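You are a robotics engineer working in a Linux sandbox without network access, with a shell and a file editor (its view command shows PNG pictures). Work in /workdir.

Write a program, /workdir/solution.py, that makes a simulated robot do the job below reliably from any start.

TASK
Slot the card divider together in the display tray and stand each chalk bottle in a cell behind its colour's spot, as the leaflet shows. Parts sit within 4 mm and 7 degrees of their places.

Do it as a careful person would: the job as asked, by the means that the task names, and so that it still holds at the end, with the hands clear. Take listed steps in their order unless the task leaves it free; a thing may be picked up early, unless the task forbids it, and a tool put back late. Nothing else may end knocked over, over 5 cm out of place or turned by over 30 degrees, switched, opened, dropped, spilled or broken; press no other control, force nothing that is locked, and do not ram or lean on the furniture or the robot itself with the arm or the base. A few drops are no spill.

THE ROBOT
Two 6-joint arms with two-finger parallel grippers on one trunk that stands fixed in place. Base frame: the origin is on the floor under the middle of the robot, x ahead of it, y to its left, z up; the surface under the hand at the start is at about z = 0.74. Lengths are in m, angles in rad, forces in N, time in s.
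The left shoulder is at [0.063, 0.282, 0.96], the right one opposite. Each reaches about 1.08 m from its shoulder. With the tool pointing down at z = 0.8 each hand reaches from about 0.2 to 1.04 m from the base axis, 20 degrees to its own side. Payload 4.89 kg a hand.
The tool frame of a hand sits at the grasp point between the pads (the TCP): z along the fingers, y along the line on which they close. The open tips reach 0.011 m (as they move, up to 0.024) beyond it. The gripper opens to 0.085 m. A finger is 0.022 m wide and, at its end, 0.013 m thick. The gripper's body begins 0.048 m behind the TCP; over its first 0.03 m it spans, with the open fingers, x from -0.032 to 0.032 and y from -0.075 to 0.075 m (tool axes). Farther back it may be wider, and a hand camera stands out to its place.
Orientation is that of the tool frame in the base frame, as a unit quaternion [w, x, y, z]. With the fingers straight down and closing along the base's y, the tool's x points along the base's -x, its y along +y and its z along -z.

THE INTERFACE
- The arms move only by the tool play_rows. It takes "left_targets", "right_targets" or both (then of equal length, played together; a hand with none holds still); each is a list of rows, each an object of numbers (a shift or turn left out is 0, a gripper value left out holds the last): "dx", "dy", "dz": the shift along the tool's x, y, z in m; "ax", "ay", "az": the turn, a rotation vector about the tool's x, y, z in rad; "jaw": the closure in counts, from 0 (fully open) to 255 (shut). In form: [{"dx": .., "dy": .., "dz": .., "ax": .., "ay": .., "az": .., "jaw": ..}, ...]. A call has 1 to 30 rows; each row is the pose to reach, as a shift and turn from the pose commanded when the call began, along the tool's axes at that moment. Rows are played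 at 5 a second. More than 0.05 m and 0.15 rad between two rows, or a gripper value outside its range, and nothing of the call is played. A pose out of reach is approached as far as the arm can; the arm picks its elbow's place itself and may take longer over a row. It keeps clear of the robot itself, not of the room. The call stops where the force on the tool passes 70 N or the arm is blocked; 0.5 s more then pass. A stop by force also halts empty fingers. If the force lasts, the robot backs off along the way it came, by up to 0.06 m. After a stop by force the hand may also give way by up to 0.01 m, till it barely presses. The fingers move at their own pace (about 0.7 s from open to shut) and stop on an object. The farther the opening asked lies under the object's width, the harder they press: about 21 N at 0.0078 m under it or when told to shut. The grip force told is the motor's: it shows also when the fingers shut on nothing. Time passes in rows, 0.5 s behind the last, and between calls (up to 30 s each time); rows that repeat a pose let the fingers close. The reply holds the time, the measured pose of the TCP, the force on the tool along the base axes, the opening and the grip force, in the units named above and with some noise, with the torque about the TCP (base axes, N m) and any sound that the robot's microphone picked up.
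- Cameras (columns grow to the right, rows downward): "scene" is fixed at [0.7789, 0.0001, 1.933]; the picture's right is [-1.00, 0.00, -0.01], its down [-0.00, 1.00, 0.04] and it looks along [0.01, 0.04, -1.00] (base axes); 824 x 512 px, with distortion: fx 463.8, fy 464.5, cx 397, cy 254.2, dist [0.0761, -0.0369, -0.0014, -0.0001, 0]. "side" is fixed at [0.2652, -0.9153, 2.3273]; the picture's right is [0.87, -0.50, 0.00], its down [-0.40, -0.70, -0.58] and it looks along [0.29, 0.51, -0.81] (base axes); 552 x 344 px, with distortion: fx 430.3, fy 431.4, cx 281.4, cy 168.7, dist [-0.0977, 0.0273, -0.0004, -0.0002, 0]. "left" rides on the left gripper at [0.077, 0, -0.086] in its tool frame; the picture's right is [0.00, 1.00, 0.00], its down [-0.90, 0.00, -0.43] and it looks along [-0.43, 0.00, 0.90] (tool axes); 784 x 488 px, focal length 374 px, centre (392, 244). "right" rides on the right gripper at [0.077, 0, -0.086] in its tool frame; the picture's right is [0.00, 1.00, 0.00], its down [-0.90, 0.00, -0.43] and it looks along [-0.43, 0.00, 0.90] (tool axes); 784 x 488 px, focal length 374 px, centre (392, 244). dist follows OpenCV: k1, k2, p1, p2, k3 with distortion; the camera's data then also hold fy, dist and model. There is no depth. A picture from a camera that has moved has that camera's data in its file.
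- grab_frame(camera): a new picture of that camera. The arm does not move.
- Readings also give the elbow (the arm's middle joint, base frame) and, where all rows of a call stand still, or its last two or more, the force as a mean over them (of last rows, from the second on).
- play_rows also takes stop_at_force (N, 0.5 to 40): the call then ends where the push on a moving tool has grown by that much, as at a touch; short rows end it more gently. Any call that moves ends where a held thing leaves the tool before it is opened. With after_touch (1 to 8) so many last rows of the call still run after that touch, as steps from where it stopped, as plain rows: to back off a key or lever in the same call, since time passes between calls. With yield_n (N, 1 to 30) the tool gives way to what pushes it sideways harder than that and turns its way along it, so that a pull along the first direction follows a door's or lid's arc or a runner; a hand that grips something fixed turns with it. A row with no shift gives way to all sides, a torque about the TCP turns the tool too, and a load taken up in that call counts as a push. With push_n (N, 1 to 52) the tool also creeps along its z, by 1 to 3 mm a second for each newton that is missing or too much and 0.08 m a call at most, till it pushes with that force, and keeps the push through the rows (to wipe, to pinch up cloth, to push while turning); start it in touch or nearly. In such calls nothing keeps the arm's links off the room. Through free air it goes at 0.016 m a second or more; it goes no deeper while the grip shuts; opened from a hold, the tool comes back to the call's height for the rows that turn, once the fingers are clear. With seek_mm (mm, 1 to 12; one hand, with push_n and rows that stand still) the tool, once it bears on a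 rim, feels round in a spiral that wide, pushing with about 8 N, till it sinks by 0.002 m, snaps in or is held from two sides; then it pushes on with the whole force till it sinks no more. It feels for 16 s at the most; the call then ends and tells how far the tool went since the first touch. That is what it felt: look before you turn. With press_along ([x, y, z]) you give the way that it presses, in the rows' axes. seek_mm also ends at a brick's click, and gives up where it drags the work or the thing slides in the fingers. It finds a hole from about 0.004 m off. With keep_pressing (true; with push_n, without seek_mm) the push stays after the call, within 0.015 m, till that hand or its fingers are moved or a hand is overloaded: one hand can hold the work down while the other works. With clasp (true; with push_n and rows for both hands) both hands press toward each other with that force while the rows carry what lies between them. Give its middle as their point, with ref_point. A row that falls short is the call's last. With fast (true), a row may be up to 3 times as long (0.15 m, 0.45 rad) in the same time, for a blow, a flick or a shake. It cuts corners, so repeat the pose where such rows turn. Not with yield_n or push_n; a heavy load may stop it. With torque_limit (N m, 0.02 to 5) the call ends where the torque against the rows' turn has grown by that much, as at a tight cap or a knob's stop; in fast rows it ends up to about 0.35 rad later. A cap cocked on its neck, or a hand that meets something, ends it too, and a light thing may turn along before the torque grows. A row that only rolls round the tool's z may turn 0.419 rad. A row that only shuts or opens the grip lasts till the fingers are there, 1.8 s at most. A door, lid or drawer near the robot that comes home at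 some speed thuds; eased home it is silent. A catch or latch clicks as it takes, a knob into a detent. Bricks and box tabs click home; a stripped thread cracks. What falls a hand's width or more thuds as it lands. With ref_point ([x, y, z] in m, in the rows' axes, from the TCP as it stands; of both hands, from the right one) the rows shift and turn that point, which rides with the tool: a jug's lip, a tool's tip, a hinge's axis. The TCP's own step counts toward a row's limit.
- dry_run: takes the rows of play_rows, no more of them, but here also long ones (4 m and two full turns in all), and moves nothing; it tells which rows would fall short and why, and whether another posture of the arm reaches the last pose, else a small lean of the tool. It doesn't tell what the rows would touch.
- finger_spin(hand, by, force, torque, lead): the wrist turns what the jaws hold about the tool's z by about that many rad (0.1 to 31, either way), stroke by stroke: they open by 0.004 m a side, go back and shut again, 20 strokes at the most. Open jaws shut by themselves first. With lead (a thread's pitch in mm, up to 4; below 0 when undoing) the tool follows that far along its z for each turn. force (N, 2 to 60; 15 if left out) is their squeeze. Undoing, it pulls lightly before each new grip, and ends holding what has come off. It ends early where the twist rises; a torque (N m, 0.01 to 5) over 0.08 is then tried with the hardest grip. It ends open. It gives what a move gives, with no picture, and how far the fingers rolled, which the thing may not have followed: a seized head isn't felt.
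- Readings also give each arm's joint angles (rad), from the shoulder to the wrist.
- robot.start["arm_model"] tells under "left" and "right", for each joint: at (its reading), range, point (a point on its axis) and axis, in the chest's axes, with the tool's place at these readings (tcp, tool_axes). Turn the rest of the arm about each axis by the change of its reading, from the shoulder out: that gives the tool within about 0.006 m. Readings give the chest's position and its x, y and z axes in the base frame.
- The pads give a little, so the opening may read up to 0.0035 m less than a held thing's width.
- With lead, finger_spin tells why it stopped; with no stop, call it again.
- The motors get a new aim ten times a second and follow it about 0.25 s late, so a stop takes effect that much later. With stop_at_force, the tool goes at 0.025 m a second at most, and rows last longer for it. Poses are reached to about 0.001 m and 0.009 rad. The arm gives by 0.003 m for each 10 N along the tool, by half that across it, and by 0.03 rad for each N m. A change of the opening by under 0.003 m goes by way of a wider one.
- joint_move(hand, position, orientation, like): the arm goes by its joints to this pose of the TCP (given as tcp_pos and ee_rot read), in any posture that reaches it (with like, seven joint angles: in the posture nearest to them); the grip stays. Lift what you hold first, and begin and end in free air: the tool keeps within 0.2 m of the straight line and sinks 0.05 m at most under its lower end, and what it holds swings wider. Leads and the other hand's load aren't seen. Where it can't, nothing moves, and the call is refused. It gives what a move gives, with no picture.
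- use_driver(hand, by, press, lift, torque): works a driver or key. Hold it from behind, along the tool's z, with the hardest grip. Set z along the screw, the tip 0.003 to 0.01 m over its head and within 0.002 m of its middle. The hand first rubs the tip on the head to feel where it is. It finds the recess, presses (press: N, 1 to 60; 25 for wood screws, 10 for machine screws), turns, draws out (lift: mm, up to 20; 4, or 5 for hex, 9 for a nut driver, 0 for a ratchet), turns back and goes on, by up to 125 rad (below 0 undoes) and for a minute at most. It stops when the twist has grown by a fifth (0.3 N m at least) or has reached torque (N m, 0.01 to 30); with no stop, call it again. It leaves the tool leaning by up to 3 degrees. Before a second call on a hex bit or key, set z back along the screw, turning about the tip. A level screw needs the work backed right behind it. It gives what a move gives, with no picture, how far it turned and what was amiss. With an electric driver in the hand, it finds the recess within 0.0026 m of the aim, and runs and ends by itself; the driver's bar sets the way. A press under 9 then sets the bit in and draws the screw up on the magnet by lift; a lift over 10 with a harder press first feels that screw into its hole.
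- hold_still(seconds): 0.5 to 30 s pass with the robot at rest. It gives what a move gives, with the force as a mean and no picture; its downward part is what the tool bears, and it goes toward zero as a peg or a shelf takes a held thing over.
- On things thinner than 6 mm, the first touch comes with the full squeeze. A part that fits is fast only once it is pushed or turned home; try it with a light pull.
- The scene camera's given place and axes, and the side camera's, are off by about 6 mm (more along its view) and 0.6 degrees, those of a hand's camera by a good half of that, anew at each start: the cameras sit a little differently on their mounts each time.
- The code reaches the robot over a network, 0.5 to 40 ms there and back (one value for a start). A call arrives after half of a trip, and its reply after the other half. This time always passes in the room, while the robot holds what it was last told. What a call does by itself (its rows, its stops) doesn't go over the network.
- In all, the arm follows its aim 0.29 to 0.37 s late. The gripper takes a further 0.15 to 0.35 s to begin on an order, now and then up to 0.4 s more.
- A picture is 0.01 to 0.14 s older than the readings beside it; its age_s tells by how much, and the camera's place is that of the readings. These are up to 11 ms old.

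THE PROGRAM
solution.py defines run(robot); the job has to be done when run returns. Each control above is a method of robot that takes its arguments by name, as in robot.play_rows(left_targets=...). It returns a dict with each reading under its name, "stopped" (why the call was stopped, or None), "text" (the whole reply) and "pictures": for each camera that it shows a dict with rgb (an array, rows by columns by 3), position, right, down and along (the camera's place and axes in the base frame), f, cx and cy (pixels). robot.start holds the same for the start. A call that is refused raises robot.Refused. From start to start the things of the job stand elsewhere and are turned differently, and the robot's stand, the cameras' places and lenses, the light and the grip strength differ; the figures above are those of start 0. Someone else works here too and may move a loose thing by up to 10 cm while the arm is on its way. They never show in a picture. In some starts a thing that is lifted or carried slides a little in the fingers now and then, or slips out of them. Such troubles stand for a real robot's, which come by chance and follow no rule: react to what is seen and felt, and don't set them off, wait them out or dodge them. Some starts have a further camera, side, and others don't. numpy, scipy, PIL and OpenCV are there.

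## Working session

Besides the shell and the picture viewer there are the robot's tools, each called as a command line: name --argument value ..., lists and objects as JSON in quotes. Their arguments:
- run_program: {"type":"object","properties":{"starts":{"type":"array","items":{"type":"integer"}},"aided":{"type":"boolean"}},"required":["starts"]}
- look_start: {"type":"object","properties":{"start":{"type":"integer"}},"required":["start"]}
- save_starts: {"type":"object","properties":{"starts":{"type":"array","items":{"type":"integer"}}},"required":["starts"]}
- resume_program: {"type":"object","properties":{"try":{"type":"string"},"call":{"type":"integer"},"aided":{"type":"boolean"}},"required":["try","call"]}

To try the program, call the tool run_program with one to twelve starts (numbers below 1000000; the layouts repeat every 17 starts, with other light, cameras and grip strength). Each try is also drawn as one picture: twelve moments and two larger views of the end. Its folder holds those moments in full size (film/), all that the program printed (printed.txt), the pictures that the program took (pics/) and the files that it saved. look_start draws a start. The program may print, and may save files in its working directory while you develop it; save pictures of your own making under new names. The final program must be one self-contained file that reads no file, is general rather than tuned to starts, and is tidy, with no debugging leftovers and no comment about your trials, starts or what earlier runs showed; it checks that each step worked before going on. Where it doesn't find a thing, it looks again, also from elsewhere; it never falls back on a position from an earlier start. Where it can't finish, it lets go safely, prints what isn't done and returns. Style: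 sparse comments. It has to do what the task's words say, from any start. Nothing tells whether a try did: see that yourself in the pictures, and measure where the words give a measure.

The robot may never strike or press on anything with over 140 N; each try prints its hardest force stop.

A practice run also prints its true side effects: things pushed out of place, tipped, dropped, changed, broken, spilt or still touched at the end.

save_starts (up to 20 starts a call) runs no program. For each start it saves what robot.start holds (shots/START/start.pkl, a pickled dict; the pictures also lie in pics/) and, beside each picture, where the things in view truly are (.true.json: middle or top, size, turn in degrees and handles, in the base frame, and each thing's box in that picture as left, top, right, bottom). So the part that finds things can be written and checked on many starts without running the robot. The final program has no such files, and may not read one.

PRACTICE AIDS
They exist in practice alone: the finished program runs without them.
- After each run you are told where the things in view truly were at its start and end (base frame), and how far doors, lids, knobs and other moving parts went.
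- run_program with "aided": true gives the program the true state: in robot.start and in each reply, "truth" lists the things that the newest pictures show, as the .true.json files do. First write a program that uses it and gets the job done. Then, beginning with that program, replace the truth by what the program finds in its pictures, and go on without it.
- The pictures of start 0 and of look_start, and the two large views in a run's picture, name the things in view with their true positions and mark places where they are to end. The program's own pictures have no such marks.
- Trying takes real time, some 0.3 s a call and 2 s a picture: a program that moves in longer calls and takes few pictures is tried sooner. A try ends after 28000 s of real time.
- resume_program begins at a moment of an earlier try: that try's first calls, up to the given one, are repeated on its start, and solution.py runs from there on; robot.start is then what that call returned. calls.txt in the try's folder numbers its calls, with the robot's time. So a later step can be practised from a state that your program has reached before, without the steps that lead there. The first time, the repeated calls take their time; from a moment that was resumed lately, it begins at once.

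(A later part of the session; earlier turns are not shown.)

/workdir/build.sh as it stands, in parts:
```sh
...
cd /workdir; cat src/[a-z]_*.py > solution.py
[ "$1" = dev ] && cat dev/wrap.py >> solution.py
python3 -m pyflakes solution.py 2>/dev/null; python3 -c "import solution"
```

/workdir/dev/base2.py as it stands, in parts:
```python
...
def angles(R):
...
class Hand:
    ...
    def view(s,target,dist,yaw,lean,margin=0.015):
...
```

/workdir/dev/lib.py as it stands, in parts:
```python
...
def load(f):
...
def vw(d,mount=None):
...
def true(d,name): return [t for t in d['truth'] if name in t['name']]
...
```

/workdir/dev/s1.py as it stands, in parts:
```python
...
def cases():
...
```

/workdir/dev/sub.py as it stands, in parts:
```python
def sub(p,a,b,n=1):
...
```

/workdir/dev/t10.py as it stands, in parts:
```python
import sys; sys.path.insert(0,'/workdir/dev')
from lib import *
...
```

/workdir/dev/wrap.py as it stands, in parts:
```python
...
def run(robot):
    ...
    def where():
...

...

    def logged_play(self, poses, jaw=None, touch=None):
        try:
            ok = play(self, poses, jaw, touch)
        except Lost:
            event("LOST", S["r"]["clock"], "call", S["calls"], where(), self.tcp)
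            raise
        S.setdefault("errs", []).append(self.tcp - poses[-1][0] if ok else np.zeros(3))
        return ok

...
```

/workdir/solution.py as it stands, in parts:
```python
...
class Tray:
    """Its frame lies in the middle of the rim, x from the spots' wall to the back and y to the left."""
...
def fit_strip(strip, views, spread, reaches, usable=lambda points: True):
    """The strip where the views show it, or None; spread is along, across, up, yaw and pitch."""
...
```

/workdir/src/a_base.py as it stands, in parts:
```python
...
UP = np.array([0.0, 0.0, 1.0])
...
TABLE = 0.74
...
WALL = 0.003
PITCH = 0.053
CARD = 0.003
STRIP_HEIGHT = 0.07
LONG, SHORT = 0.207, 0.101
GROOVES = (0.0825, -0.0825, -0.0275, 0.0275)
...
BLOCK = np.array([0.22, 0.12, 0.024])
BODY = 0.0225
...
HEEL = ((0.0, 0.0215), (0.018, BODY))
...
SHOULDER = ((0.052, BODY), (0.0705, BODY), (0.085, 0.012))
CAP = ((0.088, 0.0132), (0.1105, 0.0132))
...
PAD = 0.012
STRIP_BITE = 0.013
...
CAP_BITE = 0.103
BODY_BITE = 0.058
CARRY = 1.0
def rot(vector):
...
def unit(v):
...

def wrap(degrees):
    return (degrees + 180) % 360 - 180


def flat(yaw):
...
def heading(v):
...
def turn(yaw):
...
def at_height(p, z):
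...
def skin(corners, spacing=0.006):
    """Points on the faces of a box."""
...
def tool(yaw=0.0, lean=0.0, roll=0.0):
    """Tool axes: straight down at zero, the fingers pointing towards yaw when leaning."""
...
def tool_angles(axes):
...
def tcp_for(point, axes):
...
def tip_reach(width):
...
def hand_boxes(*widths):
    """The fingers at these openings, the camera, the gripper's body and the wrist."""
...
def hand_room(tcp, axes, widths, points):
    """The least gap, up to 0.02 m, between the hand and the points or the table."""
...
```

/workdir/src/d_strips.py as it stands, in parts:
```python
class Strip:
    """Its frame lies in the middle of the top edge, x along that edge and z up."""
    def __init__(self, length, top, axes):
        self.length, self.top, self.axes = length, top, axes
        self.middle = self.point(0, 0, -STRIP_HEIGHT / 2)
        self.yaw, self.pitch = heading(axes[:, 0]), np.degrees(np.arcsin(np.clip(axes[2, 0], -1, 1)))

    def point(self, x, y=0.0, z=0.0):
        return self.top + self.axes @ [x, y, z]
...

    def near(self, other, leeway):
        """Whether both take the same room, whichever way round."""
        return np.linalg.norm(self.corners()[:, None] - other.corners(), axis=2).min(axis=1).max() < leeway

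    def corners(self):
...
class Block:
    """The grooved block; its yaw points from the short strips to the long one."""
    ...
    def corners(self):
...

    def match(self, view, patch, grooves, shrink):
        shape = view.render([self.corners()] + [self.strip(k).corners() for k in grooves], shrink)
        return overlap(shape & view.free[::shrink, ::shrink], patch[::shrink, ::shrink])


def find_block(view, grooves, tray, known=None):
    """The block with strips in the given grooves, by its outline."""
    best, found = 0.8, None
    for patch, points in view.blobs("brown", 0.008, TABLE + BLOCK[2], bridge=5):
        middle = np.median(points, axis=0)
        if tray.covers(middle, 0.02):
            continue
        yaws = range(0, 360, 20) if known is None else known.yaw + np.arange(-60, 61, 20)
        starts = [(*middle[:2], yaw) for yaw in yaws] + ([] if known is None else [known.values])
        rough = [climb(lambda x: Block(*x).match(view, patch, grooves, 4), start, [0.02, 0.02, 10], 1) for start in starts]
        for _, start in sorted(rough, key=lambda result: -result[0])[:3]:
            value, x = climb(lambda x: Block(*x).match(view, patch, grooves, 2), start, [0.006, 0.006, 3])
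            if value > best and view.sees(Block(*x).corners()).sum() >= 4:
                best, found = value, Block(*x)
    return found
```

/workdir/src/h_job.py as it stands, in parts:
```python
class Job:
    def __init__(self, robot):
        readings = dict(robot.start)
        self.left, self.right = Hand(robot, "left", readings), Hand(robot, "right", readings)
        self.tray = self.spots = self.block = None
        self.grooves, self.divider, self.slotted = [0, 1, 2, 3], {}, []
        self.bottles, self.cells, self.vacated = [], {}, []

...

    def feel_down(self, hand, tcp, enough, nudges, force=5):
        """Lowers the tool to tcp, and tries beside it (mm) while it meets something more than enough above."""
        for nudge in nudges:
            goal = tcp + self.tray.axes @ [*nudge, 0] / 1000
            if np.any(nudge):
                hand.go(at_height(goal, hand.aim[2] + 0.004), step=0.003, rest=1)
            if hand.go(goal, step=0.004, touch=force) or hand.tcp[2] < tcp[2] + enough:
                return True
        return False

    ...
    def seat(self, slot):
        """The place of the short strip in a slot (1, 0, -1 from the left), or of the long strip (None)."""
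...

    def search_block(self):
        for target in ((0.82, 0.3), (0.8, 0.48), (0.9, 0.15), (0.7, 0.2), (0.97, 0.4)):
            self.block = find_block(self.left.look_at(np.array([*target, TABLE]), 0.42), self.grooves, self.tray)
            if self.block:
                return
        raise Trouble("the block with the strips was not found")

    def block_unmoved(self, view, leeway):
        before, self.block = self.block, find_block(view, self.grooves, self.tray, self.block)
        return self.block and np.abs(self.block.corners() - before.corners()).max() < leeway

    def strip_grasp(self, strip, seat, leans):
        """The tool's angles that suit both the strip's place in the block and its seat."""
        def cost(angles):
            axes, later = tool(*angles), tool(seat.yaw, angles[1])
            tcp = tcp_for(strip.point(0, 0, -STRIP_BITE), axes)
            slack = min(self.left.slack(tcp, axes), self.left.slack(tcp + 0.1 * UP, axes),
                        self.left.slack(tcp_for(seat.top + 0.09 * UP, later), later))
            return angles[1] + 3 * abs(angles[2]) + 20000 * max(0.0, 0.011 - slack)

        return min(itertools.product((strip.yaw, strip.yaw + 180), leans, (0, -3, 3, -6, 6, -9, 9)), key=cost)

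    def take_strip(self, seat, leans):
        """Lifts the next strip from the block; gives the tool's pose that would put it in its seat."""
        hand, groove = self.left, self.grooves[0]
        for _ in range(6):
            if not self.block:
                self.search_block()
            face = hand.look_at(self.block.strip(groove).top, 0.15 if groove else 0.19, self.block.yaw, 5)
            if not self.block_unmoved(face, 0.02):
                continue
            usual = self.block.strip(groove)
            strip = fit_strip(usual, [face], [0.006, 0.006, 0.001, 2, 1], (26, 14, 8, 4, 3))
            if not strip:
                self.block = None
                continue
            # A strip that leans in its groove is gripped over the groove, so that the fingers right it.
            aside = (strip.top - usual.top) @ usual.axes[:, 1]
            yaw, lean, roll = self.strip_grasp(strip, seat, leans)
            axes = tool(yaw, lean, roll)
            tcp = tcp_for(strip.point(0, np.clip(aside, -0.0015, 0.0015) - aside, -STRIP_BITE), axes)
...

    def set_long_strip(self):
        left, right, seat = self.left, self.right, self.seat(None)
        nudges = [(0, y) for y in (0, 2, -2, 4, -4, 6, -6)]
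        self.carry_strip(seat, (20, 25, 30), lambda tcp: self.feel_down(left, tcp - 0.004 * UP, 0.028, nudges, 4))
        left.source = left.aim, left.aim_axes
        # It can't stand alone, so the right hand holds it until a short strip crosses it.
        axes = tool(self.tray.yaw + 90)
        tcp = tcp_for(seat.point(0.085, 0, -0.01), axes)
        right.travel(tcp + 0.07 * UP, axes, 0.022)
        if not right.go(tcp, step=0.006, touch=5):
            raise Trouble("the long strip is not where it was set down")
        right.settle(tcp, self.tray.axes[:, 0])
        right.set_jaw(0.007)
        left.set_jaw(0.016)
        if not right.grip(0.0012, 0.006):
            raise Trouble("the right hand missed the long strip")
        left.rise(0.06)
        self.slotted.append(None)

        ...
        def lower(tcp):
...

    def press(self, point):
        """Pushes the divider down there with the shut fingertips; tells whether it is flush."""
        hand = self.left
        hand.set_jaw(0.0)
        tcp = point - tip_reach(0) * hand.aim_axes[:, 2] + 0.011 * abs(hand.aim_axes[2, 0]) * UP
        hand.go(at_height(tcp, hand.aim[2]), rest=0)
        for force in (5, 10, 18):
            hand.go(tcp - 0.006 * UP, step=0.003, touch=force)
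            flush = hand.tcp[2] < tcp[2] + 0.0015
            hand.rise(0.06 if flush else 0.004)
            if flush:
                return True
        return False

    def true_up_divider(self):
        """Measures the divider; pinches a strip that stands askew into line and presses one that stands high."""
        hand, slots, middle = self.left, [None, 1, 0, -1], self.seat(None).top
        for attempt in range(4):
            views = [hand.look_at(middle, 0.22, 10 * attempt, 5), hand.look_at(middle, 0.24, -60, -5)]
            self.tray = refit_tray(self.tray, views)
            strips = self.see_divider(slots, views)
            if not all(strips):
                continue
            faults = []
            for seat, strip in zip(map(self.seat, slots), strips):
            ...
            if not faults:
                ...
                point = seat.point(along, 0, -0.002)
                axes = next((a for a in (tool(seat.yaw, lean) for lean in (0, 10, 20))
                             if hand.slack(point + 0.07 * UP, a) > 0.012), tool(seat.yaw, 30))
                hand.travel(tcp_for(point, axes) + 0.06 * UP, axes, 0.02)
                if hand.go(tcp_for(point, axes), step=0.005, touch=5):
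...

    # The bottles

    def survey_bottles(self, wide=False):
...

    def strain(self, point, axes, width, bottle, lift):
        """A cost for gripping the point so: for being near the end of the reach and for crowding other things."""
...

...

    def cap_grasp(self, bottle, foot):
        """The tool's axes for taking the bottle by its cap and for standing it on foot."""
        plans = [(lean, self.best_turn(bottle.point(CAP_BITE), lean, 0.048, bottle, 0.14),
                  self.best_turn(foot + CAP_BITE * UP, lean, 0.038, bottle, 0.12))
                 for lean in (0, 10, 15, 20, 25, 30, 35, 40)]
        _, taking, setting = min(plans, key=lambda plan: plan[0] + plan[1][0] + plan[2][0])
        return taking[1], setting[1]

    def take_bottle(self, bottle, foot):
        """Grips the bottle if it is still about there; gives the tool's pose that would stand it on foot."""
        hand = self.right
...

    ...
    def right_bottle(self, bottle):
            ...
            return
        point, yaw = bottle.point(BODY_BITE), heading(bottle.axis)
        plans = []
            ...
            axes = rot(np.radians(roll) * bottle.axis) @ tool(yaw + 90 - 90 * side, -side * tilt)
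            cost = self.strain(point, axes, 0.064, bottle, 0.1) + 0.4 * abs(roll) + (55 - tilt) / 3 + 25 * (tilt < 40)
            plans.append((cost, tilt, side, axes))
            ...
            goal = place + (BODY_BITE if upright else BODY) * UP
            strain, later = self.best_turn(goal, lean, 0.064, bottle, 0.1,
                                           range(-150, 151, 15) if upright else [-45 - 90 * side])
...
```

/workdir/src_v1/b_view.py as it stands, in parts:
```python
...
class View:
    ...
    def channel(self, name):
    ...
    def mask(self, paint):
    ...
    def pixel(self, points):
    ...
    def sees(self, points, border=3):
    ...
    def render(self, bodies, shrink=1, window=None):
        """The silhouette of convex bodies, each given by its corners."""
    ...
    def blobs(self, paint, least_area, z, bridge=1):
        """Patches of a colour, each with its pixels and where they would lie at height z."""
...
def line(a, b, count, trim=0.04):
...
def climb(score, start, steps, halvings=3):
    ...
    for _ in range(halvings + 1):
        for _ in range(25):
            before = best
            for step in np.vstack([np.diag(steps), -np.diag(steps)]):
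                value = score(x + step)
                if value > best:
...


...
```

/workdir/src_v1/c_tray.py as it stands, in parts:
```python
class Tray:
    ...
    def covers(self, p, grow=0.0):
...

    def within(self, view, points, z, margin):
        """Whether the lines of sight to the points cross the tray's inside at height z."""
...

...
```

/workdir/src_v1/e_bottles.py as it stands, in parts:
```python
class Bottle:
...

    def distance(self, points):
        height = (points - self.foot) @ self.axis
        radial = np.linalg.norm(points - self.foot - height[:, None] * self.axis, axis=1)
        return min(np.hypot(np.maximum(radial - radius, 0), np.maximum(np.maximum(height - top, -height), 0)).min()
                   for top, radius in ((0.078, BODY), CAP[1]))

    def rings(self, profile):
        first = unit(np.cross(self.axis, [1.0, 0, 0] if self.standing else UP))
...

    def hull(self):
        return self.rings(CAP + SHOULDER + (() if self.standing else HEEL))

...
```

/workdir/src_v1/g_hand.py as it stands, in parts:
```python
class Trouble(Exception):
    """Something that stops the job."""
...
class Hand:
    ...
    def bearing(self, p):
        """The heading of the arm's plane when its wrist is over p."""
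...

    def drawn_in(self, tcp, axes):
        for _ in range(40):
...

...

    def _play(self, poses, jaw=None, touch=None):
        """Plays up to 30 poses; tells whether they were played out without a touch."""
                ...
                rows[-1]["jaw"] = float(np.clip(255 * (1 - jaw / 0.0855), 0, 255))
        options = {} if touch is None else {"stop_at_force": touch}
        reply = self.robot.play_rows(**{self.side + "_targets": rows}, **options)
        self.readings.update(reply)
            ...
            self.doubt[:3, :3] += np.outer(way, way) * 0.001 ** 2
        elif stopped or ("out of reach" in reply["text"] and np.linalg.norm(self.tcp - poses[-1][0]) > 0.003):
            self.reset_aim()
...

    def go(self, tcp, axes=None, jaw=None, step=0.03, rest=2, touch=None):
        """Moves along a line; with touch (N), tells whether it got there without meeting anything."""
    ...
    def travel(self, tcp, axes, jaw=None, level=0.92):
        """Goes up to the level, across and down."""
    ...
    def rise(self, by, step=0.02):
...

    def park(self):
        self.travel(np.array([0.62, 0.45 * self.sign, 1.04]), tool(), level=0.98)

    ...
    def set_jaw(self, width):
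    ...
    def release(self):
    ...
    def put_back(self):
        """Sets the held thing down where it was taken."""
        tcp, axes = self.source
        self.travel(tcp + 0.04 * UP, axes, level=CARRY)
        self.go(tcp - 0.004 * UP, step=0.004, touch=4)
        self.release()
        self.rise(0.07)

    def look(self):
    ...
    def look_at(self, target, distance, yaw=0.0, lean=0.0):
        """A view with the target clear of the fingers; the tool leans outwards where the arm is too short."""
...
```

```bash
cd /workdir && python3 - <<'E'
import sys; sys.path.insert(0,'/workdir/dev')
from sub import sub
sub('src/c_tray.py','''    def within(self''','''    def skin(self):
        """Points on the walls, and on the stops and the plate of the jig around them."""
        rings = [(z, WALL / 2) for z in np.linspace(-0.06, 0, 11)]
        rings += [(-0.042, 0.008), (-0.042, 0.013), (-0.042, 0.018), (-0.05, 0.018), (-0.058, 0.025), (-0.058, 0.032)]
        return np.concatenate([line(self.corners(*ring)[i], self.corners(*ring)[i - 1], 20 + i % 2 * 20, 0)[0]
                               for ring in rings for i in range(4)])

    def within(self''')
sub('src/d_strips.py','''        self.yaw, self.pitch = heading(axes[:, 0]), np.degrees(np.arcsin(np.clip(axes[2, 0], -1, 1)))
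''','''        self.yaw, self.pitch = heading(axes[:, 0]), np.degrees(np.arcsin(np.clip(axes[2, 0], -1, 1)))
        self.upright = axes[2, 2] > 0.99
''')
sub('src/d_strips.py','''    def near(self, other, leeway):
        """Whether both take the same room, whichever way round."""
        return np.linalg.norm(self.corners()[:, None] - other.corners(), axis=2).min(axis=1).max() < leeway
''','''    def within(self, other, reach=0.008):
        """Whether it takes up about the same room as the other strip or a part of it."""
        half = np.array([other.length, CARD, STRIP_HEIGHT]) / 2
        return bool(np.all(np.abs((self.corners() - other.middle) @ other.axes) < half + reach))
''')
sub('src/d_strips.py','''    def match(self, view, patch, grooves, shrink):
        shape = view.render([self.corners()] + [self.strip(k).corners() for k in grooves], shrink)
''','''    def match(self, view, patch, grooves, strays, shrink):
        strips = [self.strip(groove) for groove in grooves] + strays
        shape = view.render([self.corners()] + [strip.corners() for strip in strips], shrink)
''')
s=open('/workdir/src/d_strips.py').read()
s=s[:s.index('def find_block')]+'''def find_block(view, grooves, strays, tray, known=None):
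    """The block with strips in the given grooves, by its outline; strays are strips that lie elsewhere."""
    best, found = 0.8, None
    for patch, points in view.blobs("brown", 0.008, TABLE + BLOCK[2], bridge=5):
        middle = np.median(points, axis=0)
        if tray.covers(middle, 0.02):
            continue
        joined = [strip for strip in strays if patch[view.render([strip.corners()])].any()]

        def fit(start, shrink, steps, halvings):
            return climb(lambda x: Block(*x).match(view, patch, grooves, joined, shrink), start, steps, halvings)

        yaws = range(0, 360, 20) if known is None else known.yaw + np.arange(-60, 61, 20)
        starts = [(*middle[:2], yaw) for yaw in yaws] + ([] if known is None else [known.values])
        rough = [fit(start, 4, [0.02, 0.02, 10], 1) for start in starts]
        for _, start in sorted(rough, key=lambda result: -result[0])[:3]:
            value, x = fit(start, 2, [0.006, 0.006, 3], 3)
            if value > best and view.sees(Block(*x).corners()).sum() >= 4:
                best, found = value, Block(*x)
    return found


'''
open('/workdir/src/d_strips.py','w').write(s)
sub('src/e_bottles.py','''    def distance(self, points):
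        height = (points - self.foot) @ self.axis
        radial = np.linalg.norm(points - self.foot - height[:, None] * self.axis, axis=1)
        return min(np.hypot(np.maximum(radial - radius, 0), np.maximum(np.maximum(height - top, -height), 0)).min()
                   for top, radius in ((0.078, BODY), CAP[1]))

''','')
sub('src/e_bottles.py','''    def hull(self):''','''    def skin(self):
        heights = np.linspace(0, CAP[1][0], 15)
        return self.rings(zip(heights, np.interp(heights, *zip(*HEEL, *SHOULDER, *CAP))))

    def hull(self):''')
E
cat > src/f_strays.py <<'E'
class Lines:
    """The straight edges in and around a view's card, and how far each pixel is from one of each direction."""

    DIRECTIONS = 16

    def __init__(self, view):
        self.view, self.card = view, view.mask("brown")
        detector = cv2.createLineSegmentDetector(scale=1.0, quant=3.0)
        found = [detector.detect(np.clip(image, 0, 255).astype(np.uint8))[0]
                 for image in (6 * (view.channel("shade") - 145), 3 * (view.channel("brown") + 10))]
        ends = np.concatenate([np.zeros((0, 1, 4))] + [part for part in found if part is not None]).reshape(-1, 2, 2)
        along = np.diff(ends, axis=1)
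        beside = (cv2.dilate(self.card.astype(np.uint8), np.ones((9, 9), np.uint8)) > 0) & view.free
        wanted = self.at(beside, ends[:, :1] + np.linspace(0, 1, 9)[:, None] * along).mean(axis=1) > 0.5
        wanted &= np.linalg.norm(along[:, 0], axis=1) > 9
        self.ends, self.distance = ends[wanted], np.empty((self.DIRECTIONS, *view.shape), np.float32)
        for k in range(self.DIRECTIONS):
            image = np.ones(view.shape, np.uint8)
            alike = (self.direction(along[wanted, 0]) - k + 1) % self.DIRECTIONS < 2
            cv2.polylines(image, list(np.rint(self.ends[alike] * 16).astype(np.int32)), False, 0, shift=4)
            self.distance[k] = np.minimum(cv2.distanceTransform(image, cv2.DIST_L2, 3), 1000)

    def direction(self, along):
        return np.arctan2(along[..., 1], along[..., 0]) / np.pi * self.DIRECTIONS

    def at(self, image, pixels, *layer):
        u, v = np.moveaxis(np.clip(np.rint(pixels).astype(int), 0, np.array(self.view.shape[::-1]) - 1), -1, 0)
        return image[(*layer, v, u)]

    def support(self, points, tangents, leeway):
        """From 0 to 1, how well an edge shows at each point; a third where the point is out of sight."""
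        pixels = self.view.pixel(points)
        k = np.rint(self.direction(self.view.pixel(points + 1e-3 * tangents) - pixels)).astype(int) % self.DIRECTIONS
        return np.where(self.view.sees(points), 1 / (1 + (self.at(self.distance, pixels, k) / leeway) ** 2), 1 / 3)

    def likeness(self, length, tops, axes, spacing, leeway):
        """How much the view looks like a strip in each of these poses: 1 at best."""
        points, tangents, face = (part @ np.swapaxes(axes, -1, -2) for part in outline(length, spacing))
        facing = np.sign(np.sum((self.view.place - tops) * axes[..., 1], axis=-1, keepdims=True))
        front = (tops + facing * axes[..., 1] * CARD / 2)[..., None, :]
        bare = self.view.sees(front + face) & ~self.at(self.card, self.view.pixel(front + face))
        return self.support(front + points, tangents, leeway).mean(axis=-1) - 0.5 * bare.mean(axis=-1)


@functools.lru_cache(None)
def outline(length, spacing):
    """In a strip's own frame: points on its outline and slots, their tangents, and points on its face."""
    x, z = length / 2, -STRIP_HEIGHT
    sides = [(-x, 0, x, 0), (-x, z, x, z), (-x, 0, -x, z), (x, 0, x, z)]
    for along, mouth in [(0, z)] if length == SHORT else [(-PITCH, 0), (0, 0), (PITCH, 0)]:
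        sides += [(along + side, mouth, along + side, z / 2) for side in (-0.002, 0.002)]
    parts = []
    for x0, z0, x1, z1 in sides:
        size = np.hypot(x1 - x0, z1 - z0)
        parts.append(line(np.array([x0, 0, z0]), np.array([x1, 0, z1]), round(size / spacing), 0.006 / size))
    face = [(along, 0, up) for along in np.linspace(0.01 - x, x - 0.01, 4) for up in (-0.01, z / 2, z + 0.01)]
    return [np.concatenate(part) for part in zip(*parts)] + [np.array(face)]


def edges_in_space(pictures):
    """The ends of the straight edges that two views fix and the others bear out."""
    found = []
    for a, b in itertools.permutations(pictures, 2):
        rays = a.view.rays(a.ends[np.linalg.norm(a.ends[:, 1] - a.ends[:, 0], axis=1) > 20])
        planes = unit(np.cross(*np.moveaxis(b.view.rays(b.ends), 1, 0)))
        slopes = np.einsum("iek,jk->ije", rays, planes)
        depths = (planes @ (b.view.place - a.view.place))[:, None] / np.where(np.abs(slopes) > 0.1, slopes, 1e-9)
        ends = (a.view.place + depths[..., None] * rays[:, None]).reshape(-1, 2, 3)
        found.append(ends[np.all(np.abs(ends[..., 2] - TABLE - 0.07) < 0.075, axis=1)])
    ends = np.concatenate(found)
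    along = np.diff(ends, axis=1)
    points = ends[:, :1] + np.linspace(0.1, 0.9, 7)[:, None] * along
    support = np.mean([picture.support(points, unit(along), 2).mean(axis=1) for picture in pictures], axis=0)
    order = np.argsort(-support * np.linalg.norm(along[:, 0], axis=1) ** 0.3)
    kept = np.zeros((0, 2, 3))
    for edge in ends[order][support[order] > 0.45]:
        apart = np.linalg.norm(np.cross(edge - kept[:, :1], unit(np.diff(kept, axis=1))), axis=2).max(axis=1)
        if len(kept) < 80 and np.all(apart > 0.004):
            kept = np.concatenate([kept, edge[None]])
    return kept


def fit_loose_strip(strip, pictures, leeways=(4, 1.5), free=(1, 1, 1, 1, 1, 1)):
    """Its likeness and the strip, shifted and turned as far as free allows to where the pictures show it."""
    for leeway in leeways:
        def score(x):
            moved = strip.moved(x[:3], x[3:])
            return np.mean([p.likeness(strip.length, moved.top, moved.axes, 0.004, leeway) for p in pictures])

        value, x = climb(score, np.zeros(6), leeway * np.array([0.001, 0.001, 0.001, 1.2, 0.6, 0.6]) * free, 2)
        strip = strip.moved(x[:3], x[3:])
    return value, strip


def fit_either_way(strip, pictures):
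    flipped = strip.moved((0, 0, -STRIP_HEIGHT), (180, 0, 0))
    return max((fit_loose_strip(start, pictures) for start in (strip, flipped)), key=first)


def guess_loose_strips(length, pictures, others):
    """Poses in which a strip other than the known ones may lie, the likeliest first."""
    guesses = []
    for ends in edges_in_space(pictures):
        along, spare = unit(ends[1] - ends[0]), abs(length - np.linalg.norm(ends[1] - ends[0])) / 2
        spun = frame(along, UP + 0.01) @ rot(np.radians(np.arange(0, 360, 5))[:, None] * [1, 0, 0])
        slides = ends.mean(axis=0) + np.linspace(-spare, spare, 1 + int(spare / 0.004))[:, None] * along
        tops = np.concatenate([(slides[:, None] + rise * spun[:, :, 2]).reshape(-1, 3) for rise in (0, STRIP_HEIGHT)])
        axes = np.tile(spun, (2 * len(slides), 1, 1))
        lowest = tops[:, 2] - np.abs(axes[:, 2, 0]) * length / 2 - np.maximum(axes[:, 2, 2], 0) * STRIP_HEIGHT
        tops, axes = tops[lowest > TABLE - 0.006], axes[lowest > TABLE - 0.006]
        values = np.mean([picture.likeness(length, tops, axes, 0.014, 4) for picture in pictures], axis=0)
        guesses += [(values[k], Strip(length, tops[k], axes[k])) for k in np.argsort(-values)[:12]]
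    tried = []
    for _, guess in sorted(guesses, key=first, reverse=True):
        if len(tried) < 6 and not any(guess.within(other, 0.012) for other in others + tried):
            tried.append(guess)
    found = []
    for value, strip in sorted((fit_either_way(guess, pictures) for guess in tried), key=first, reverse=True):
        if value > 0.45 and not any(strip.within(other) for other in others + found):
            found.append(strip)
    return found


def loose_grips(length):
    """Ways to hold a strip, in its own frame: a cost, the TCP, the tool's axes, and the openings before and after."""
    half = np.array([length, 0, STRIP_HEIGHT]) / 2
    for along, spin in itertools.product(np.linspace(-1, 1, 5), (0, 180)):
        for up, angle, inset in itertools.product((1, 0, -1), range(0, 360, 30), (0.01, 0.002)):
            axes = rot([0, np.radians(angle), 0]) @ tool(spin)
            point = np.array([along, 0, up]) * (half - inset)
            if np.any(np.abs(point - (inset + 0.015) * axes[:, 2]) > half + 0.002):
                cost = 15 * (inset < 0.01) + 100 * abs(point[0])
                yield cost, tcp_for(point - half * UP, axes), axes, (0.026, CARD)
        for side, lean, depth in itertools.product((90, -90), (0, 15, -15), (0.008, -0.003)):
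            axes = rot([np.radians(side), 0, 0]) @ tool(spin, lean)
            point = np.array([along * (half[0] - 0.02), 0, -half[2]])
            cost = 10 + 15 * (depth < 0) + abs(lean) + 200 * abs(point[0])
            depth -= 0.011 * abs(axes[1, 0])
            yield cost, point - (tip_reach(STRIP_HEIGHT) - depth) * axes[:, 2], axes, (0.08, STRIP_HEIGHT)


def corner_grips(length):
    """The TCP and the tool's axes, in a strip's frame, that hold a top corner and leave the middle free."""
    for lean, side in itertools.product((45, 60, 35), (1, -1)):
        axes = tool(90 + 90 * side, lean)
        yield tcp_for(np.array([side * (length / 2 - 0.011), 0, -0.015]), axes), axes


E
python3 - <<'E'
import sys; sys.path.insert(0,'/workdir/dev')
from sub import sub
sub('src/a_base.py','''def wrap(degrees):''','''def first(option):
    return option[0]


def frame(x, y):
    """Axes with the first along x and the second towards y."""
    z = unit(np.cross(x, y))
    return np.column_stack([unit(x), np.cross(z, unit(x)), z])


def wrap(degrees):''')
sub('src/b_view.py','''        for _ in range(25):
            before = best
            for step in np.vstack([np.diag(steps), -np.diag(steps)]):
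''','''        for _ in range(25):
            before, moves = best, np.diag(steps)[steps > 0]
            for step in np.vstack([moves, -moves]):
''')
E
```

```text
(no output)
```

```bash
cd /workdir && python3 - <<'E'
import sys; sys.path.insert(0,'/workdir/dev')
from sub import sub
sub('src/f_strays.py','''        for side, lean, depth in itertools.product((90, -90), (0, 15, -15), (0.008, -0.003)):
            axes = rot([np.radians(side), 0, 0]) @ tool(spin, lean)
            point = np.array([along * (half[0] - 0.02), 0, -half[2]])
            cost = 10 + 15 * (depth < 0) + abs(lean) + 200 * abs(point[0])
            depth -= 0.011 * abs(axes[1, 0])
            yield cost, point - (tip_reach(STRIP_HEIGHT) - depth) * axes[:, 2], axes, (0.08, STRIP_HEIGHT)
''','''        for side, lean in itertools.product((90, -90), (0, 12, -12)):
            axes = rot([np.radians(side), 0, 0]) @ tool(spin, lean)
            point = np.array([along * (half[0] - 0.02), 0, -half[2]])
            short = tip_reach(STRIP_HEIGHT) + 0.003 + 0.011 * abs(axes[1, 0])
            yield 15 + abs(lean) + 200 * abs(point[0]), point - short * axes[:, 2], axes, (0.08, STRIP_HEIGHT)
''')
sub('src/g_hand.py','''    def drawn_in(self''','''    def reaches(self, tcp, axes, spare):
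        swing = wrap(tool_angles(axes)[0] - self.bearing(tcp))
        return axes[2, 2] < -0.3 and abs(swing) < 155 and self.slack(tcp, axes) > spare

    def strain(self, point, axes, width, things, lift):
        """A cost for gripping the point so: for being near the end of the reach and for crowding things."""
        tcp = tcp_for(point, axes)
        slack = min(self.slack(tcp, axes), self.slack(tcp + lift * UP, axes) + 0.005)
        return 8000 * max(0.0, 0.015 - slack) + 3000 * max(0.0, 0.008 - hand_room(tcp, axes, (width,), things))

    def best_turn(self, point, lean, width, things, lift, swings=range(-90, 91, 15)):
        """The least strain at this lean, and the tool's axes for it."""
        options = [(swing, tool(self.bearing(point) + swing, lean)) for swing in swings]
        return min(((0.1 * abs(swing) + self.strain(point, axes, width, things, lift), axes) for swing, axes in options),
                   key=first)

    def drawn_in(self''')
sub('src/g_hand.py','''    def _play(self, poses, jaw=None, touch=None):''','''    def _play(self, poses, jaw=None, touch=None, push=None):''')
sub('src/g_hand.py','''        options = {} if touch is None else {"stop_at_force": touch}
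''','''        options = {name: value for name, value in (("stop_at_force", touch), ("push_n", push)) if value}
''')
sub('src/g_hand.py','''        elif stopped or ("out of reach"''','''        elif stopped or push or ("out of reach"''')
sub('src/g_hand.py','''    def park(self):''','''    def back_off(self, by):
        self.go(self.aim - by * self.aim_axes[:, 2], step=0.015, rest=0)

    def drag(self, shift, push):
        """Moves sideways while pressing on what is under the fingertips."""
        self._play([(self.aim + s * shift, self.aim_axes) for s in np.linspace(-0.15, 1, 30).clip(0)], push=push)

    def park(self):''')
sub('src/g_hand.py','''        """Sets the held thing down where it was taken."""
        tcp, axes = self.source
        self.travel(tcp + 0.04 * UP, axes, level=CARRY)
        self.go(tcp - 0.004 * UP, step=0.004, touch=4)
''','''        """Sets the held thing down where it was taken, or under that place."""
        tcp, axes = self.source
        self.travel(self.drawn_in(tcp + 0.08 * UP, axes), axes, level=CARRY)
        self.go(at_height(tcp, tcp[2] - 0.01 if tcp[2] < 0.9 else TABLE), step=0.004, touch=4)
''')
sub('dev/wrap.py','''    def logged_play(self, poses, jaw=None, touch=None):
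        try:
            ok = play(self, poses, jaw, touch)''','''    def logged_play(self, poses, jaw=None, touch=None, push=None):
        try:
            ok = play(self, poses, jaw, touch, push)''')

s=open('/workdir/src/h_job.py').read()
a=s.index('    def search_block(self):'); b=s.index('    def set_long_strip(self):')
s=s[:a]+'''    def search_block(self):
        for target in ((0.82, 0.3), (0.8, 0.48), (0.9, 0.15), (0.7, 0.2), (0.97, 0.4)):
            view = self.left.look_at(np.array([*target, TABLE]), 0.42)
            self.block = find_block(view, self.grooves, self.strays, self.tray)
            if self.block:
                return
        raise Trouble("the block with the strips was not found")

    def block_unmoved(self, view, leeway):
        before, self.block = self.block, find_block(view, self.grooves, self.strays, self.tray, self.block)
        return self.block and np.abs(self.block.corners() - before.corners()).max() < leeway

    def strip_grasp(self, point, yaws, seat, leans):
        """The tool's pose for pinching an upright strip there that also suits its seat."""
        def cost(angles):
            axes, later = tool(*angles), tool(seat.yaw, angles[1])
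            tcp = tcp_for(point, axes)
            slack = min(self.left.slack(tcp, axes), self.left.slack(tcp + 0.1 * UP, axes),
                        self.left.slack(tcp_for(seat.top + 0.09 * UP, later), later))
            return angles[1] + 3 * abs(angles[2]) + 20000 * max(0.0, 0.011 - slack)

        axes = tool(*min(itertools.product(yaws, leans, (0, -3, 3, -6, 6, -9, 9)), key=cost))
        return tcp_for(point, axes), axes

    def poise(self, tcp, axes):
        self.left.travel(self.left.drawn_in(tcp + 0.06 * UP, axes), axes, 0.032)

    def pinch(self, strip, tcp, seat):
        """Comes down on an upright strip and grips it; gives the tool's pose that would put it in its seat."""
        hand = self.left
        if hand.go(tcp, step=0.006, touch=5):
            yaw, lean, _ = tool_angles(hand.axes)
            offset = (strip.top - hand.tcp) @ hand.axes * [1, 0, 1]
            later = tool(seat.yaw, lean - strip.pitch * np.cos(np.radians(yaw - strip.yaw)))
            if hand.grip(*CARD_WIDTHS):
                return seat.top - later @ offset, later
        hand.set_jaw(0.03)
        hand.rise(0.06)
        return None

    def take_strip(self, seat, leans):
        """Grips the next strip in the block."""
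        hand = self.left
        for _ in range(6):
            groove = self.grooves[0]
            if not self.block:
                self.search_block()
            face = hand.look_at(self.block.strip(groove).top, 0.15 if groove else 0.19, self.block.yaw, 5)
            if not self.block_unmoved(face, 0.02):
                continue
            usual = self.block.strip(groove)
            strip = fit_strip(usual, [face], [0.006, 0.006, 0.001, 2, 1], (26, 14, 8, 4, 3))
            if not strip:
                self.block = None
                continue
            # A strip that leans in its groove is gripped over the groove, so that the fingers right it.
            aside = (strip.top - usual.top) @ usual.axes[:, 1]
            point = strip.point(0, np.clip(aside, -0.0015, 0.0015) - aside, -STRIP_BITE)
            tcp, axes = self.strip_grasp(point, (strip.yaw, strip.yaw + 180), seat, leans)
            self.poise(tcp, axes)
            edge_on = hand.look()
            if not self.block_unmoved(edge_on, 0.006):
                continue
            strip = fit_strip(strip, [face, edge_on], [0.002, 0.002, 0.001, 1, 2], (6, 4, 3)) or strip
            pose = self.pinch(strip, tcp, seat)
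            if pose:
                self.grooves.pop(0)
                return pose
            if groove:
                self.grooves.append(self.grooves.pop(0))
        raise Trouble("no strip could be taken from the block")

    def carry_strip(self, seat, leans, lower):
        """Takes a strip to its seat and lowers it there; one that slips away or jams is sought and taken anew."""
        left, place = self.left, None
        for _ in range(10):
            if place is None and not self.grooves:
                place = self.strays.pop().middle
            try:
                if place is None:
                    pose = self.take_strip(seat, leans)
                else:
                    stray = self.search_strip(seat.length, place)
                    if seat.length == SHORT and stray.upright and np.hypot(*(stray.top - seat.top)[:2]) < 0.008:
                        return left.travel(seat.top + 0.1 * UP, self.steepest(seat.top, seat.yaw))
                    pose = self.take_stray(stray, seat, leans)
                if pose:
                    tcp, axes = pose
                    left.rise(0.1 if left.aim[2] < 0.9 else 0.01)
                    left.travel(tcp + self.tray.axes @ [0, 0.07, 0.1], axes, level=0.915)
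                    left.go(tcp + 0.1 * UP)
                    if lower(tcp):
                        return None
                    left.put_back()
                elif stray in self.strays:
                    place = None
                    continue
            except Lost:
                left.rise(0.04)
                if not self.right.holding:
                    self.right.park()
            place = left.tcp
        raise Trouble("a strip could not be brought to its place")

'''+s[b:]
s=s.replace('right.grip(0.0012, 0.006)','right.grip(*CARD_WIDTHS)')
s=s.replace('''                axes = next((a for a in (tool(seat.yaw, lean) for lean in (0, 10, 20))
                             if hand.slack(point + 0.07 * UP, a) > 0.012), tool(seat.yaw, 30))
''','''                axes = self.steepest(point, seat.yaw)
''')
s=s.replace('''    def press(self, point):''','''    def steepest(self, point, yaw):
        """The tool's axes that lean least for working at the point."""
        options = (tool(yaw, lean) for lean in (0, 10, 20))
        return next((axes for axes in options if self.left.slack(point + 0.07 * UP, axes) > 0.012), tool(yaw, 30))

    def press(self, point):''')
s=s.replace('''self.grooves, self.divider, self.slotted = [0, 1, 2, 3], {}, []''','''self.grooves, self.strays, self.slotted, self.divider = [0, 1, 2, 3], [], [], {}''')
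s=s.replace('''    def feel_down(self''','''    def strips(self):
        standing = [self.block.strip(groove) for groove in self.grooves]
        return standing + [self.seat(slot) for slot in self.slotted] + self.strays

    def things(self, but=None):
        """Points on all that is known to be on the table."""
        boxes = [skin(thing.corners()) for thing in self.strips() + [self.block]]
        bottles = [bottle.skin() for bottle in self.bottles + list(self.cells.values()) if bottle is not but]
        return np.concatenate([self.tray.skin()] + boxes + bottles)

    def feel_down(self''')
s=s.replace('''    # The bottles
''','''    # Fallen strips

    def search_strip(self, length, place):
        def pictures(target, distance):
            target = np.array([min(target[0], 0.98), max(target[1], self.right.tcp[1] + 0.17), target[2]])
            sides = (-115, 10), (-60, 20), (0, 25), (0, -15), (20 if self.right.holding else 70, 15)
            return [Lines(self.left.look_at(target, distance, yaw, lean)) for yaw, lean in sides]

        block, tray = self.block.foot, self.tray.middle
        for target in (place, (block + tray) / 2, block + 0.1 * flat(self.block.yaw), block - 0.1 * flat(self.block.yaw), tray):
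            for guess in guess_loose_strips(length, pictures(at_height(target, 0.77), 0.33), self.strips())[:2]:
                likeness, strip = fit_either_way(guess, pictures(guess.middle, 0.17 + length / 2))
                if likeness > 0.55:
                    return strip
        raise Trouble("a strip that slipped away was not found")

    def take_stray(self, stray, seat, leans):
        """Grips a fallen strip as one in the block is gripped, or moves it so that this can be done, or puts it off."""
        things = self.things()
        if stray.upright:
            point = stray.point(0, 0, -STRIP_BITE) + 0.6 * at_height(stray.point(0, 0, -STRIP_HEIGHT) - stray.top, 0)
            tcp, axes = self.strip_grasp(point, (stray.yaw, stray.yaw + 180), seat, leans)
            if hand_room(tcp, axes, (0.032, CARD), things) > 0.002 and np.linalg.norm(tcp - self.right.tcp) > 0.12:
                self.poise(tcp, axes)
                return self.pinch(stray, tcp, seat)
        plan = not self.right.holding and self.plan_lift(stray, things)
        if plan:
            return self.lift_stray(*plan[0]) and self.hand_over(*plan[1]) and self.hand_back(*plan[1][1:], seat, leans)
        if self.grooves and stray.length == SHORT:
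            self.strays.append(stray)
        else:
            self.drag_stray(stray, things)
        return None

    def meeting(self):
        return self.tray.middle * [0, 1, 0] + [0.72, 0.2, 0.98]

    def plan_lift(self, stray, things):
        """How the left hand can pick the strip up, and how the right one can then take it from there."""
        options = []
        for cost, tcp, axes, widths in loose_grips(stray.length):
            # Pads that come askew swing the strip into line with them.
            for askew in (0, 15, -15, 28, -28) if widths[1] == CARD else (0,):
                now = stray.axes @ axes @ rot([np.radians(askew), 0, 0])
                place = tcp_for(stray.point(*(tcp + PAD * axes[:, 2])), now)
                room = hand_room(place, now, widths, things) if self.left.reaches(place, now, 0.004) else 0
                if room > 0.002:
                    unease = 0.7 * abs(askew) + 40 * now[2, 2] + 30 * max(0.0, now[1, 2]) - 3000 * min(room, 0.008)
                    options.append((cost + unease, (place, now, widths), (tcp, axes, widths)))
        for _, lift, grip in sorted(options, key=first):
            handover = self.plan_handover(stray.length, *grip)
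            if handover:
                return lift, handover
        return None

    def plan_handover(self, length, tcp, axes, widths):
        """The left hand's pose for offering a strip so gripped, the strip there, and the right hand's grip on it."""
        for corner, corner_axes in corner_grips(length):
            ours, theirs = axes[:, 2], corner_axes[:, 2]
            for yaw, tip in itertools.product((90, 70, 110, 50), (0, 0.3, -0.2)) if abs(ours @ theirs) < 0.72 else ():
                spin = frame(tip * flat(yaw - 90) - UP, flat(yaw)) @ frame(ours + theirs, theirs - ours).T
                strip = Strip(length, self.meeting() - spin @ (tcp + corner) / 2, spin)
                left, right = (strip.point(*tcp), spin @ axes), (strip.point(*corner), spin @ corner_axes)
                if self.left.reaches(*left, 0.03) and self.right.reaches(*right, 0.03):
                    points = np.concatenate([skin(left[0] + part @ left[1].T, 0.012) for part in hand_boxes(*widths)])
                    if hand_room(*right, (0.03, CARD), points) > 0.006:
                        return left, strip, (corner, corner_axes)
                    break
        return None

    def lift_stray(self, tcp, axes, widths):
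        hand, (opening, width) = self.left, widths
        hand.travel(tcp - 0.05 * axes[:, 2], axes, opening, 0.95)
        if not hand.go(tcp + (0.01 if width > CARD else 0) * axes[:, 2], step=0.003, touch=3):
            hand.back_off(0.002)
        if hand.grip(*(CARD_WIDTHS if width == CARD else (width - 0.006, width + 0.004))):
            hand.rise(CARRY - hand.aim[2])
            return True
        hand.set_jaw(opening)
        hand.back_off(0.05)
        return False

    def hand_over(self, offer, strip, grip):
        left, right = self.left, self.right
        left.go(*offer)
        for _ in range(2):
            pictures = [Lines(right.look_at(self.meeting(), 0.27, yaw, lean)) for yaw, lean in ((30, 30), (70, 45), (105, 25))]
            likeness, seen = fit_loose_strip(strip, pictures, (8, 4, 1.5))
            if likeness > 0.35:
                tcp, axes = seen.point(*grip[0]), seen.axes @ grip[1]
                right.go(tcp - 0.1 * axes[:, 2], axes, 0.03, rest=0)
                right.go(tcp - 0.04 * axes[:, 2])
                if right.go(tcp, step=0.005, touch=4) and right.grip(*CARD_WIDTHS):
                    left.release()
                    left.back_off(0.09)
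                    left.park()
                    return True
                right.set_jaw(0.03)
                right.back_off(0.09)
        right.park()
        left.put_back()
        return False

    def hand_back(self, strip, grip, seat, leans):
        """The right hand holds the strip upright by its corner, and the left one pinches it."""
        left, right = self.left, self.right
        upright = Strip(strip.length, self.meeting(), turn(75 - heading(grip[1][:, 2])))
        for _ in range(4):
            right.go(upright.point(*grip[0]), upright.axes @ grip[1])
            axes = right.axes @ grip[1].T
            strip = Strip(strip.length, right.tcp - axes @ grip[0], axes)
            pictures = [Lines(left.look_at(strip.middle, 0.27, yaw, lean)) for yaw, lean in ((-30, 40), (-60, 35))]
            likeness, strip = fit_loose_strip(strip, pictures, (10, 4, 1.5), (1, 0, 1, 0, 1, 0))
            if likeness > 0.4:
                grip = (right.tcp - strip.top) @ strip.axes, strip.axes.T @ right.axes
            if likeness > 0.4 and abs(strip.pitch) < 3:
                yaw = strip.yaw + 180 * (strip.axes[1, 0] > 0)
                tcp, axes = self.strip_grasp(strip.point(0, 0, -STRIP_BITE), [yaw], seat, leans)
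                self.poise(tcp, axes)
                pose = self.pinch(strip, tcp, seat)
                if pose:
                    right.release()
                    right.back_off(0.07)
                    right.park()
                    return pose
        left.park()
        right.put_back()
        right.park()
        return None

    def drag_stray(self, stray, things):
        """Draws a strip that can't be gripped towards the open table, under the shut fingertips."""
        hand, body, options = self.left, skin(stray.corners(), 0.012), []
        solid, footprint = cKDTree(things), cKDTree(things[:, :2])
        for yaw, way in itertools.product(range(0, 360, 15), (0.04, 0.06, 0.09, 0.13)):
            shift = way * flat(yaw)
            gaps = [solid.query(body + s * shift + 0.008 * UP)[0].min() for s in np.linspace(0.2, 1, 5)]
            if min(gaps) > 0.005 and np.all(np.abs(body[:, :2] + shift[:2] - (0.81, 0.2)) < (0.24, 0.42)):
                room = min(footprint.query(body[:, :2] + shift[:2])[0].min(), 0.03)
                options.append((0.2 * way - room + 0.3 * max(0.0, stray.middle[0] + shift[0] - 0.88), shift))
        if not options or self.right.holding:
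            raise Trouble("a fallen strip lies where it can't be picked up")
        shift = min(options, key=first)[1]
        _, axes = min((hand.best_turn(stray.middle + 0.012 * UP, lean, 0.0, things, 0.03) for lean in (0, 10, 20, 30)), key=first)
        tcp = stray.middle - tip_reach(0) * axes[:, 2]
        hand.travel(hand.drawn_in(tcp + 0.04 * UP, axes), axes, 0.0)
        if not hand.go(tcp - 0.012 * UP, step=0.003, touch=3):
            hand.drag(shift, 4)
        hand.rise(0.04)

    # The bottles
''')
a=s.index('    def strain(self'); b=s.index('    def take_bottle(')
s=s[:a]+'''    def cap_grasp(self, bottle, foot):
        """The tool's axes for taking the bottle by its cap and for standing it on foot."""
        things = self.things(bottle)
        plans = [(lean, self.right.best_turn(bottle.point(CAP_BITE), lean, 0.048, things, 0.14),
                  self.right.best_turn(foot + CAP_BITE * UP, lean, 0.038, things, 0.12))
                 for lean in (0, 10, 15, 20, 25, 30, 35, 40)]
        _, taking, setting = min(plans, key=lambda plan: plan[0] + plan[1][0] + plan[2][0])
        return taking[1], setting[1]

'''+s[b:]
s=s.replace("point, yaw = bottle.point(BODY_BITE), heading(bottle.axis)","point, yaw, things = bottle.point(BODY_BITE), heading(bottle.axis), self.things()")
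s=s.replace("self.strain(point, axes, 0.064, bottle, 0.1)","hand.strain(point, axes, 0.064, things, 0.1)").replace("self.best_turn(goal, lean, 0.064, bottle, 0.1,","hand.best_turn(goal, lean, 0.064, things, 0.1,")
open('/workdir/src/h_job.py','w').write(s)
sub('src/a_base.py','CARD = 0.003\n','CARD = 0.003\nCARD_WIDTHS = (0.0012, 0.006)\n')
E
./build.sh && cat > dev/s3.py <<'E'
import sys,re,time,ast,pickle; sys.path.insert(0,'dev')
from s1 import *
import solution as S
class R: start=pickle.load(open(sorted(glob.glob('shots/*/start.pkl'))[0],'rb'))
cache='dev/strays.pkl'; old=pickle.load(open(cache,'rb')) if os.path.exists(cache) else {}
prev={}
for k,(r,n,ds,block,tray,grooves) in enumerate(cases()):
    length=LONG if len(grooves)==3 else SHORT
    others=[block.strip(g) for g in grooves]+prev.setdefault(r,[])
    t0=time.time()
    if k not in old:
        P=[Lines(vw(d)) for d in ds]; G=guess_loose_strips(length,P,others)
        old[k]=[(g.top,g.axes,fit_loose_strip(g,P,(1.5,))[0]) for g in G]
    if not old[k]: print(k,'none'); continue
    s=S.Strip(length,*old[k][0][:2]); prev[r].append(s)
    t=min(true(ds[-1],'strip'),key=lambda t:np.linalg.norm(np.array(t['centre'])-s.middle))
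    job=S.Job(R); job.block,job.tray,job.grooves=S.Block(*block.values),S.Tray(*tray.values),grooves
    t1=time.time(); plan=None if s.upright else job.plan_lift(s,job.things())
    if not plan and not s.upright and length==SHORT and grooves:
        job.grooves=[]; plan=job.plan_lift(s,job.things()); late='late '
    else: late=''
    txt='upright' if s.upright else 'DRAG' if not plan else late+('W' if plan[0][2][1]>0.01 else 'P')+' %s at %s | offer %s R %s'%(np.round(tool_angles(plan[0][1])),np.round((plan[0][0]-s.top)@s.axes*1000),np.round(tool_angles(plan[1][0][1])),np.round(tool_angles(plan[1][1].axes@plan[1][2][1])))
    print(k,'L' if length==LONG else 's',np.round([g[2] for g in old[k]],2),'err',np.round((s.middle-t['centre'])*1000),'z %.3f tilt %d'%(t['centre'][2],t['tilt']),txt,'%.0f+%.0fs'%(t1-t0,time.time()-t1))
pickle.dump(old,open(cache,'wb'))
E
PYTHONPATH=. python3 dev/s3.py
```

```text
Traceback (most recent call last):
  File "/workdir/dev/s3.py", line 2, in <module>
    from s1 import *
  File "/workdir/dev/s1.py", line 2, in <module>
    from lib import *
  File "/workdir/dev/lib.py", line 2, in <module>
    exec(''.join(open(f).read() for f in sorted(_g.glob('/workdir/src/[a-f]_*.py'))))
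    ~~~~^^^^^^^^^^^^^^^^^^^^^^^^^^^^^^^^^^^^^^^^^^^^^^^^^^^^^^^^^^^^^^^^^^^^^^^^^^^^^
  File "<string>", line 5, in <module>
ModuleNotFoundError: No module named 'cv2'
```

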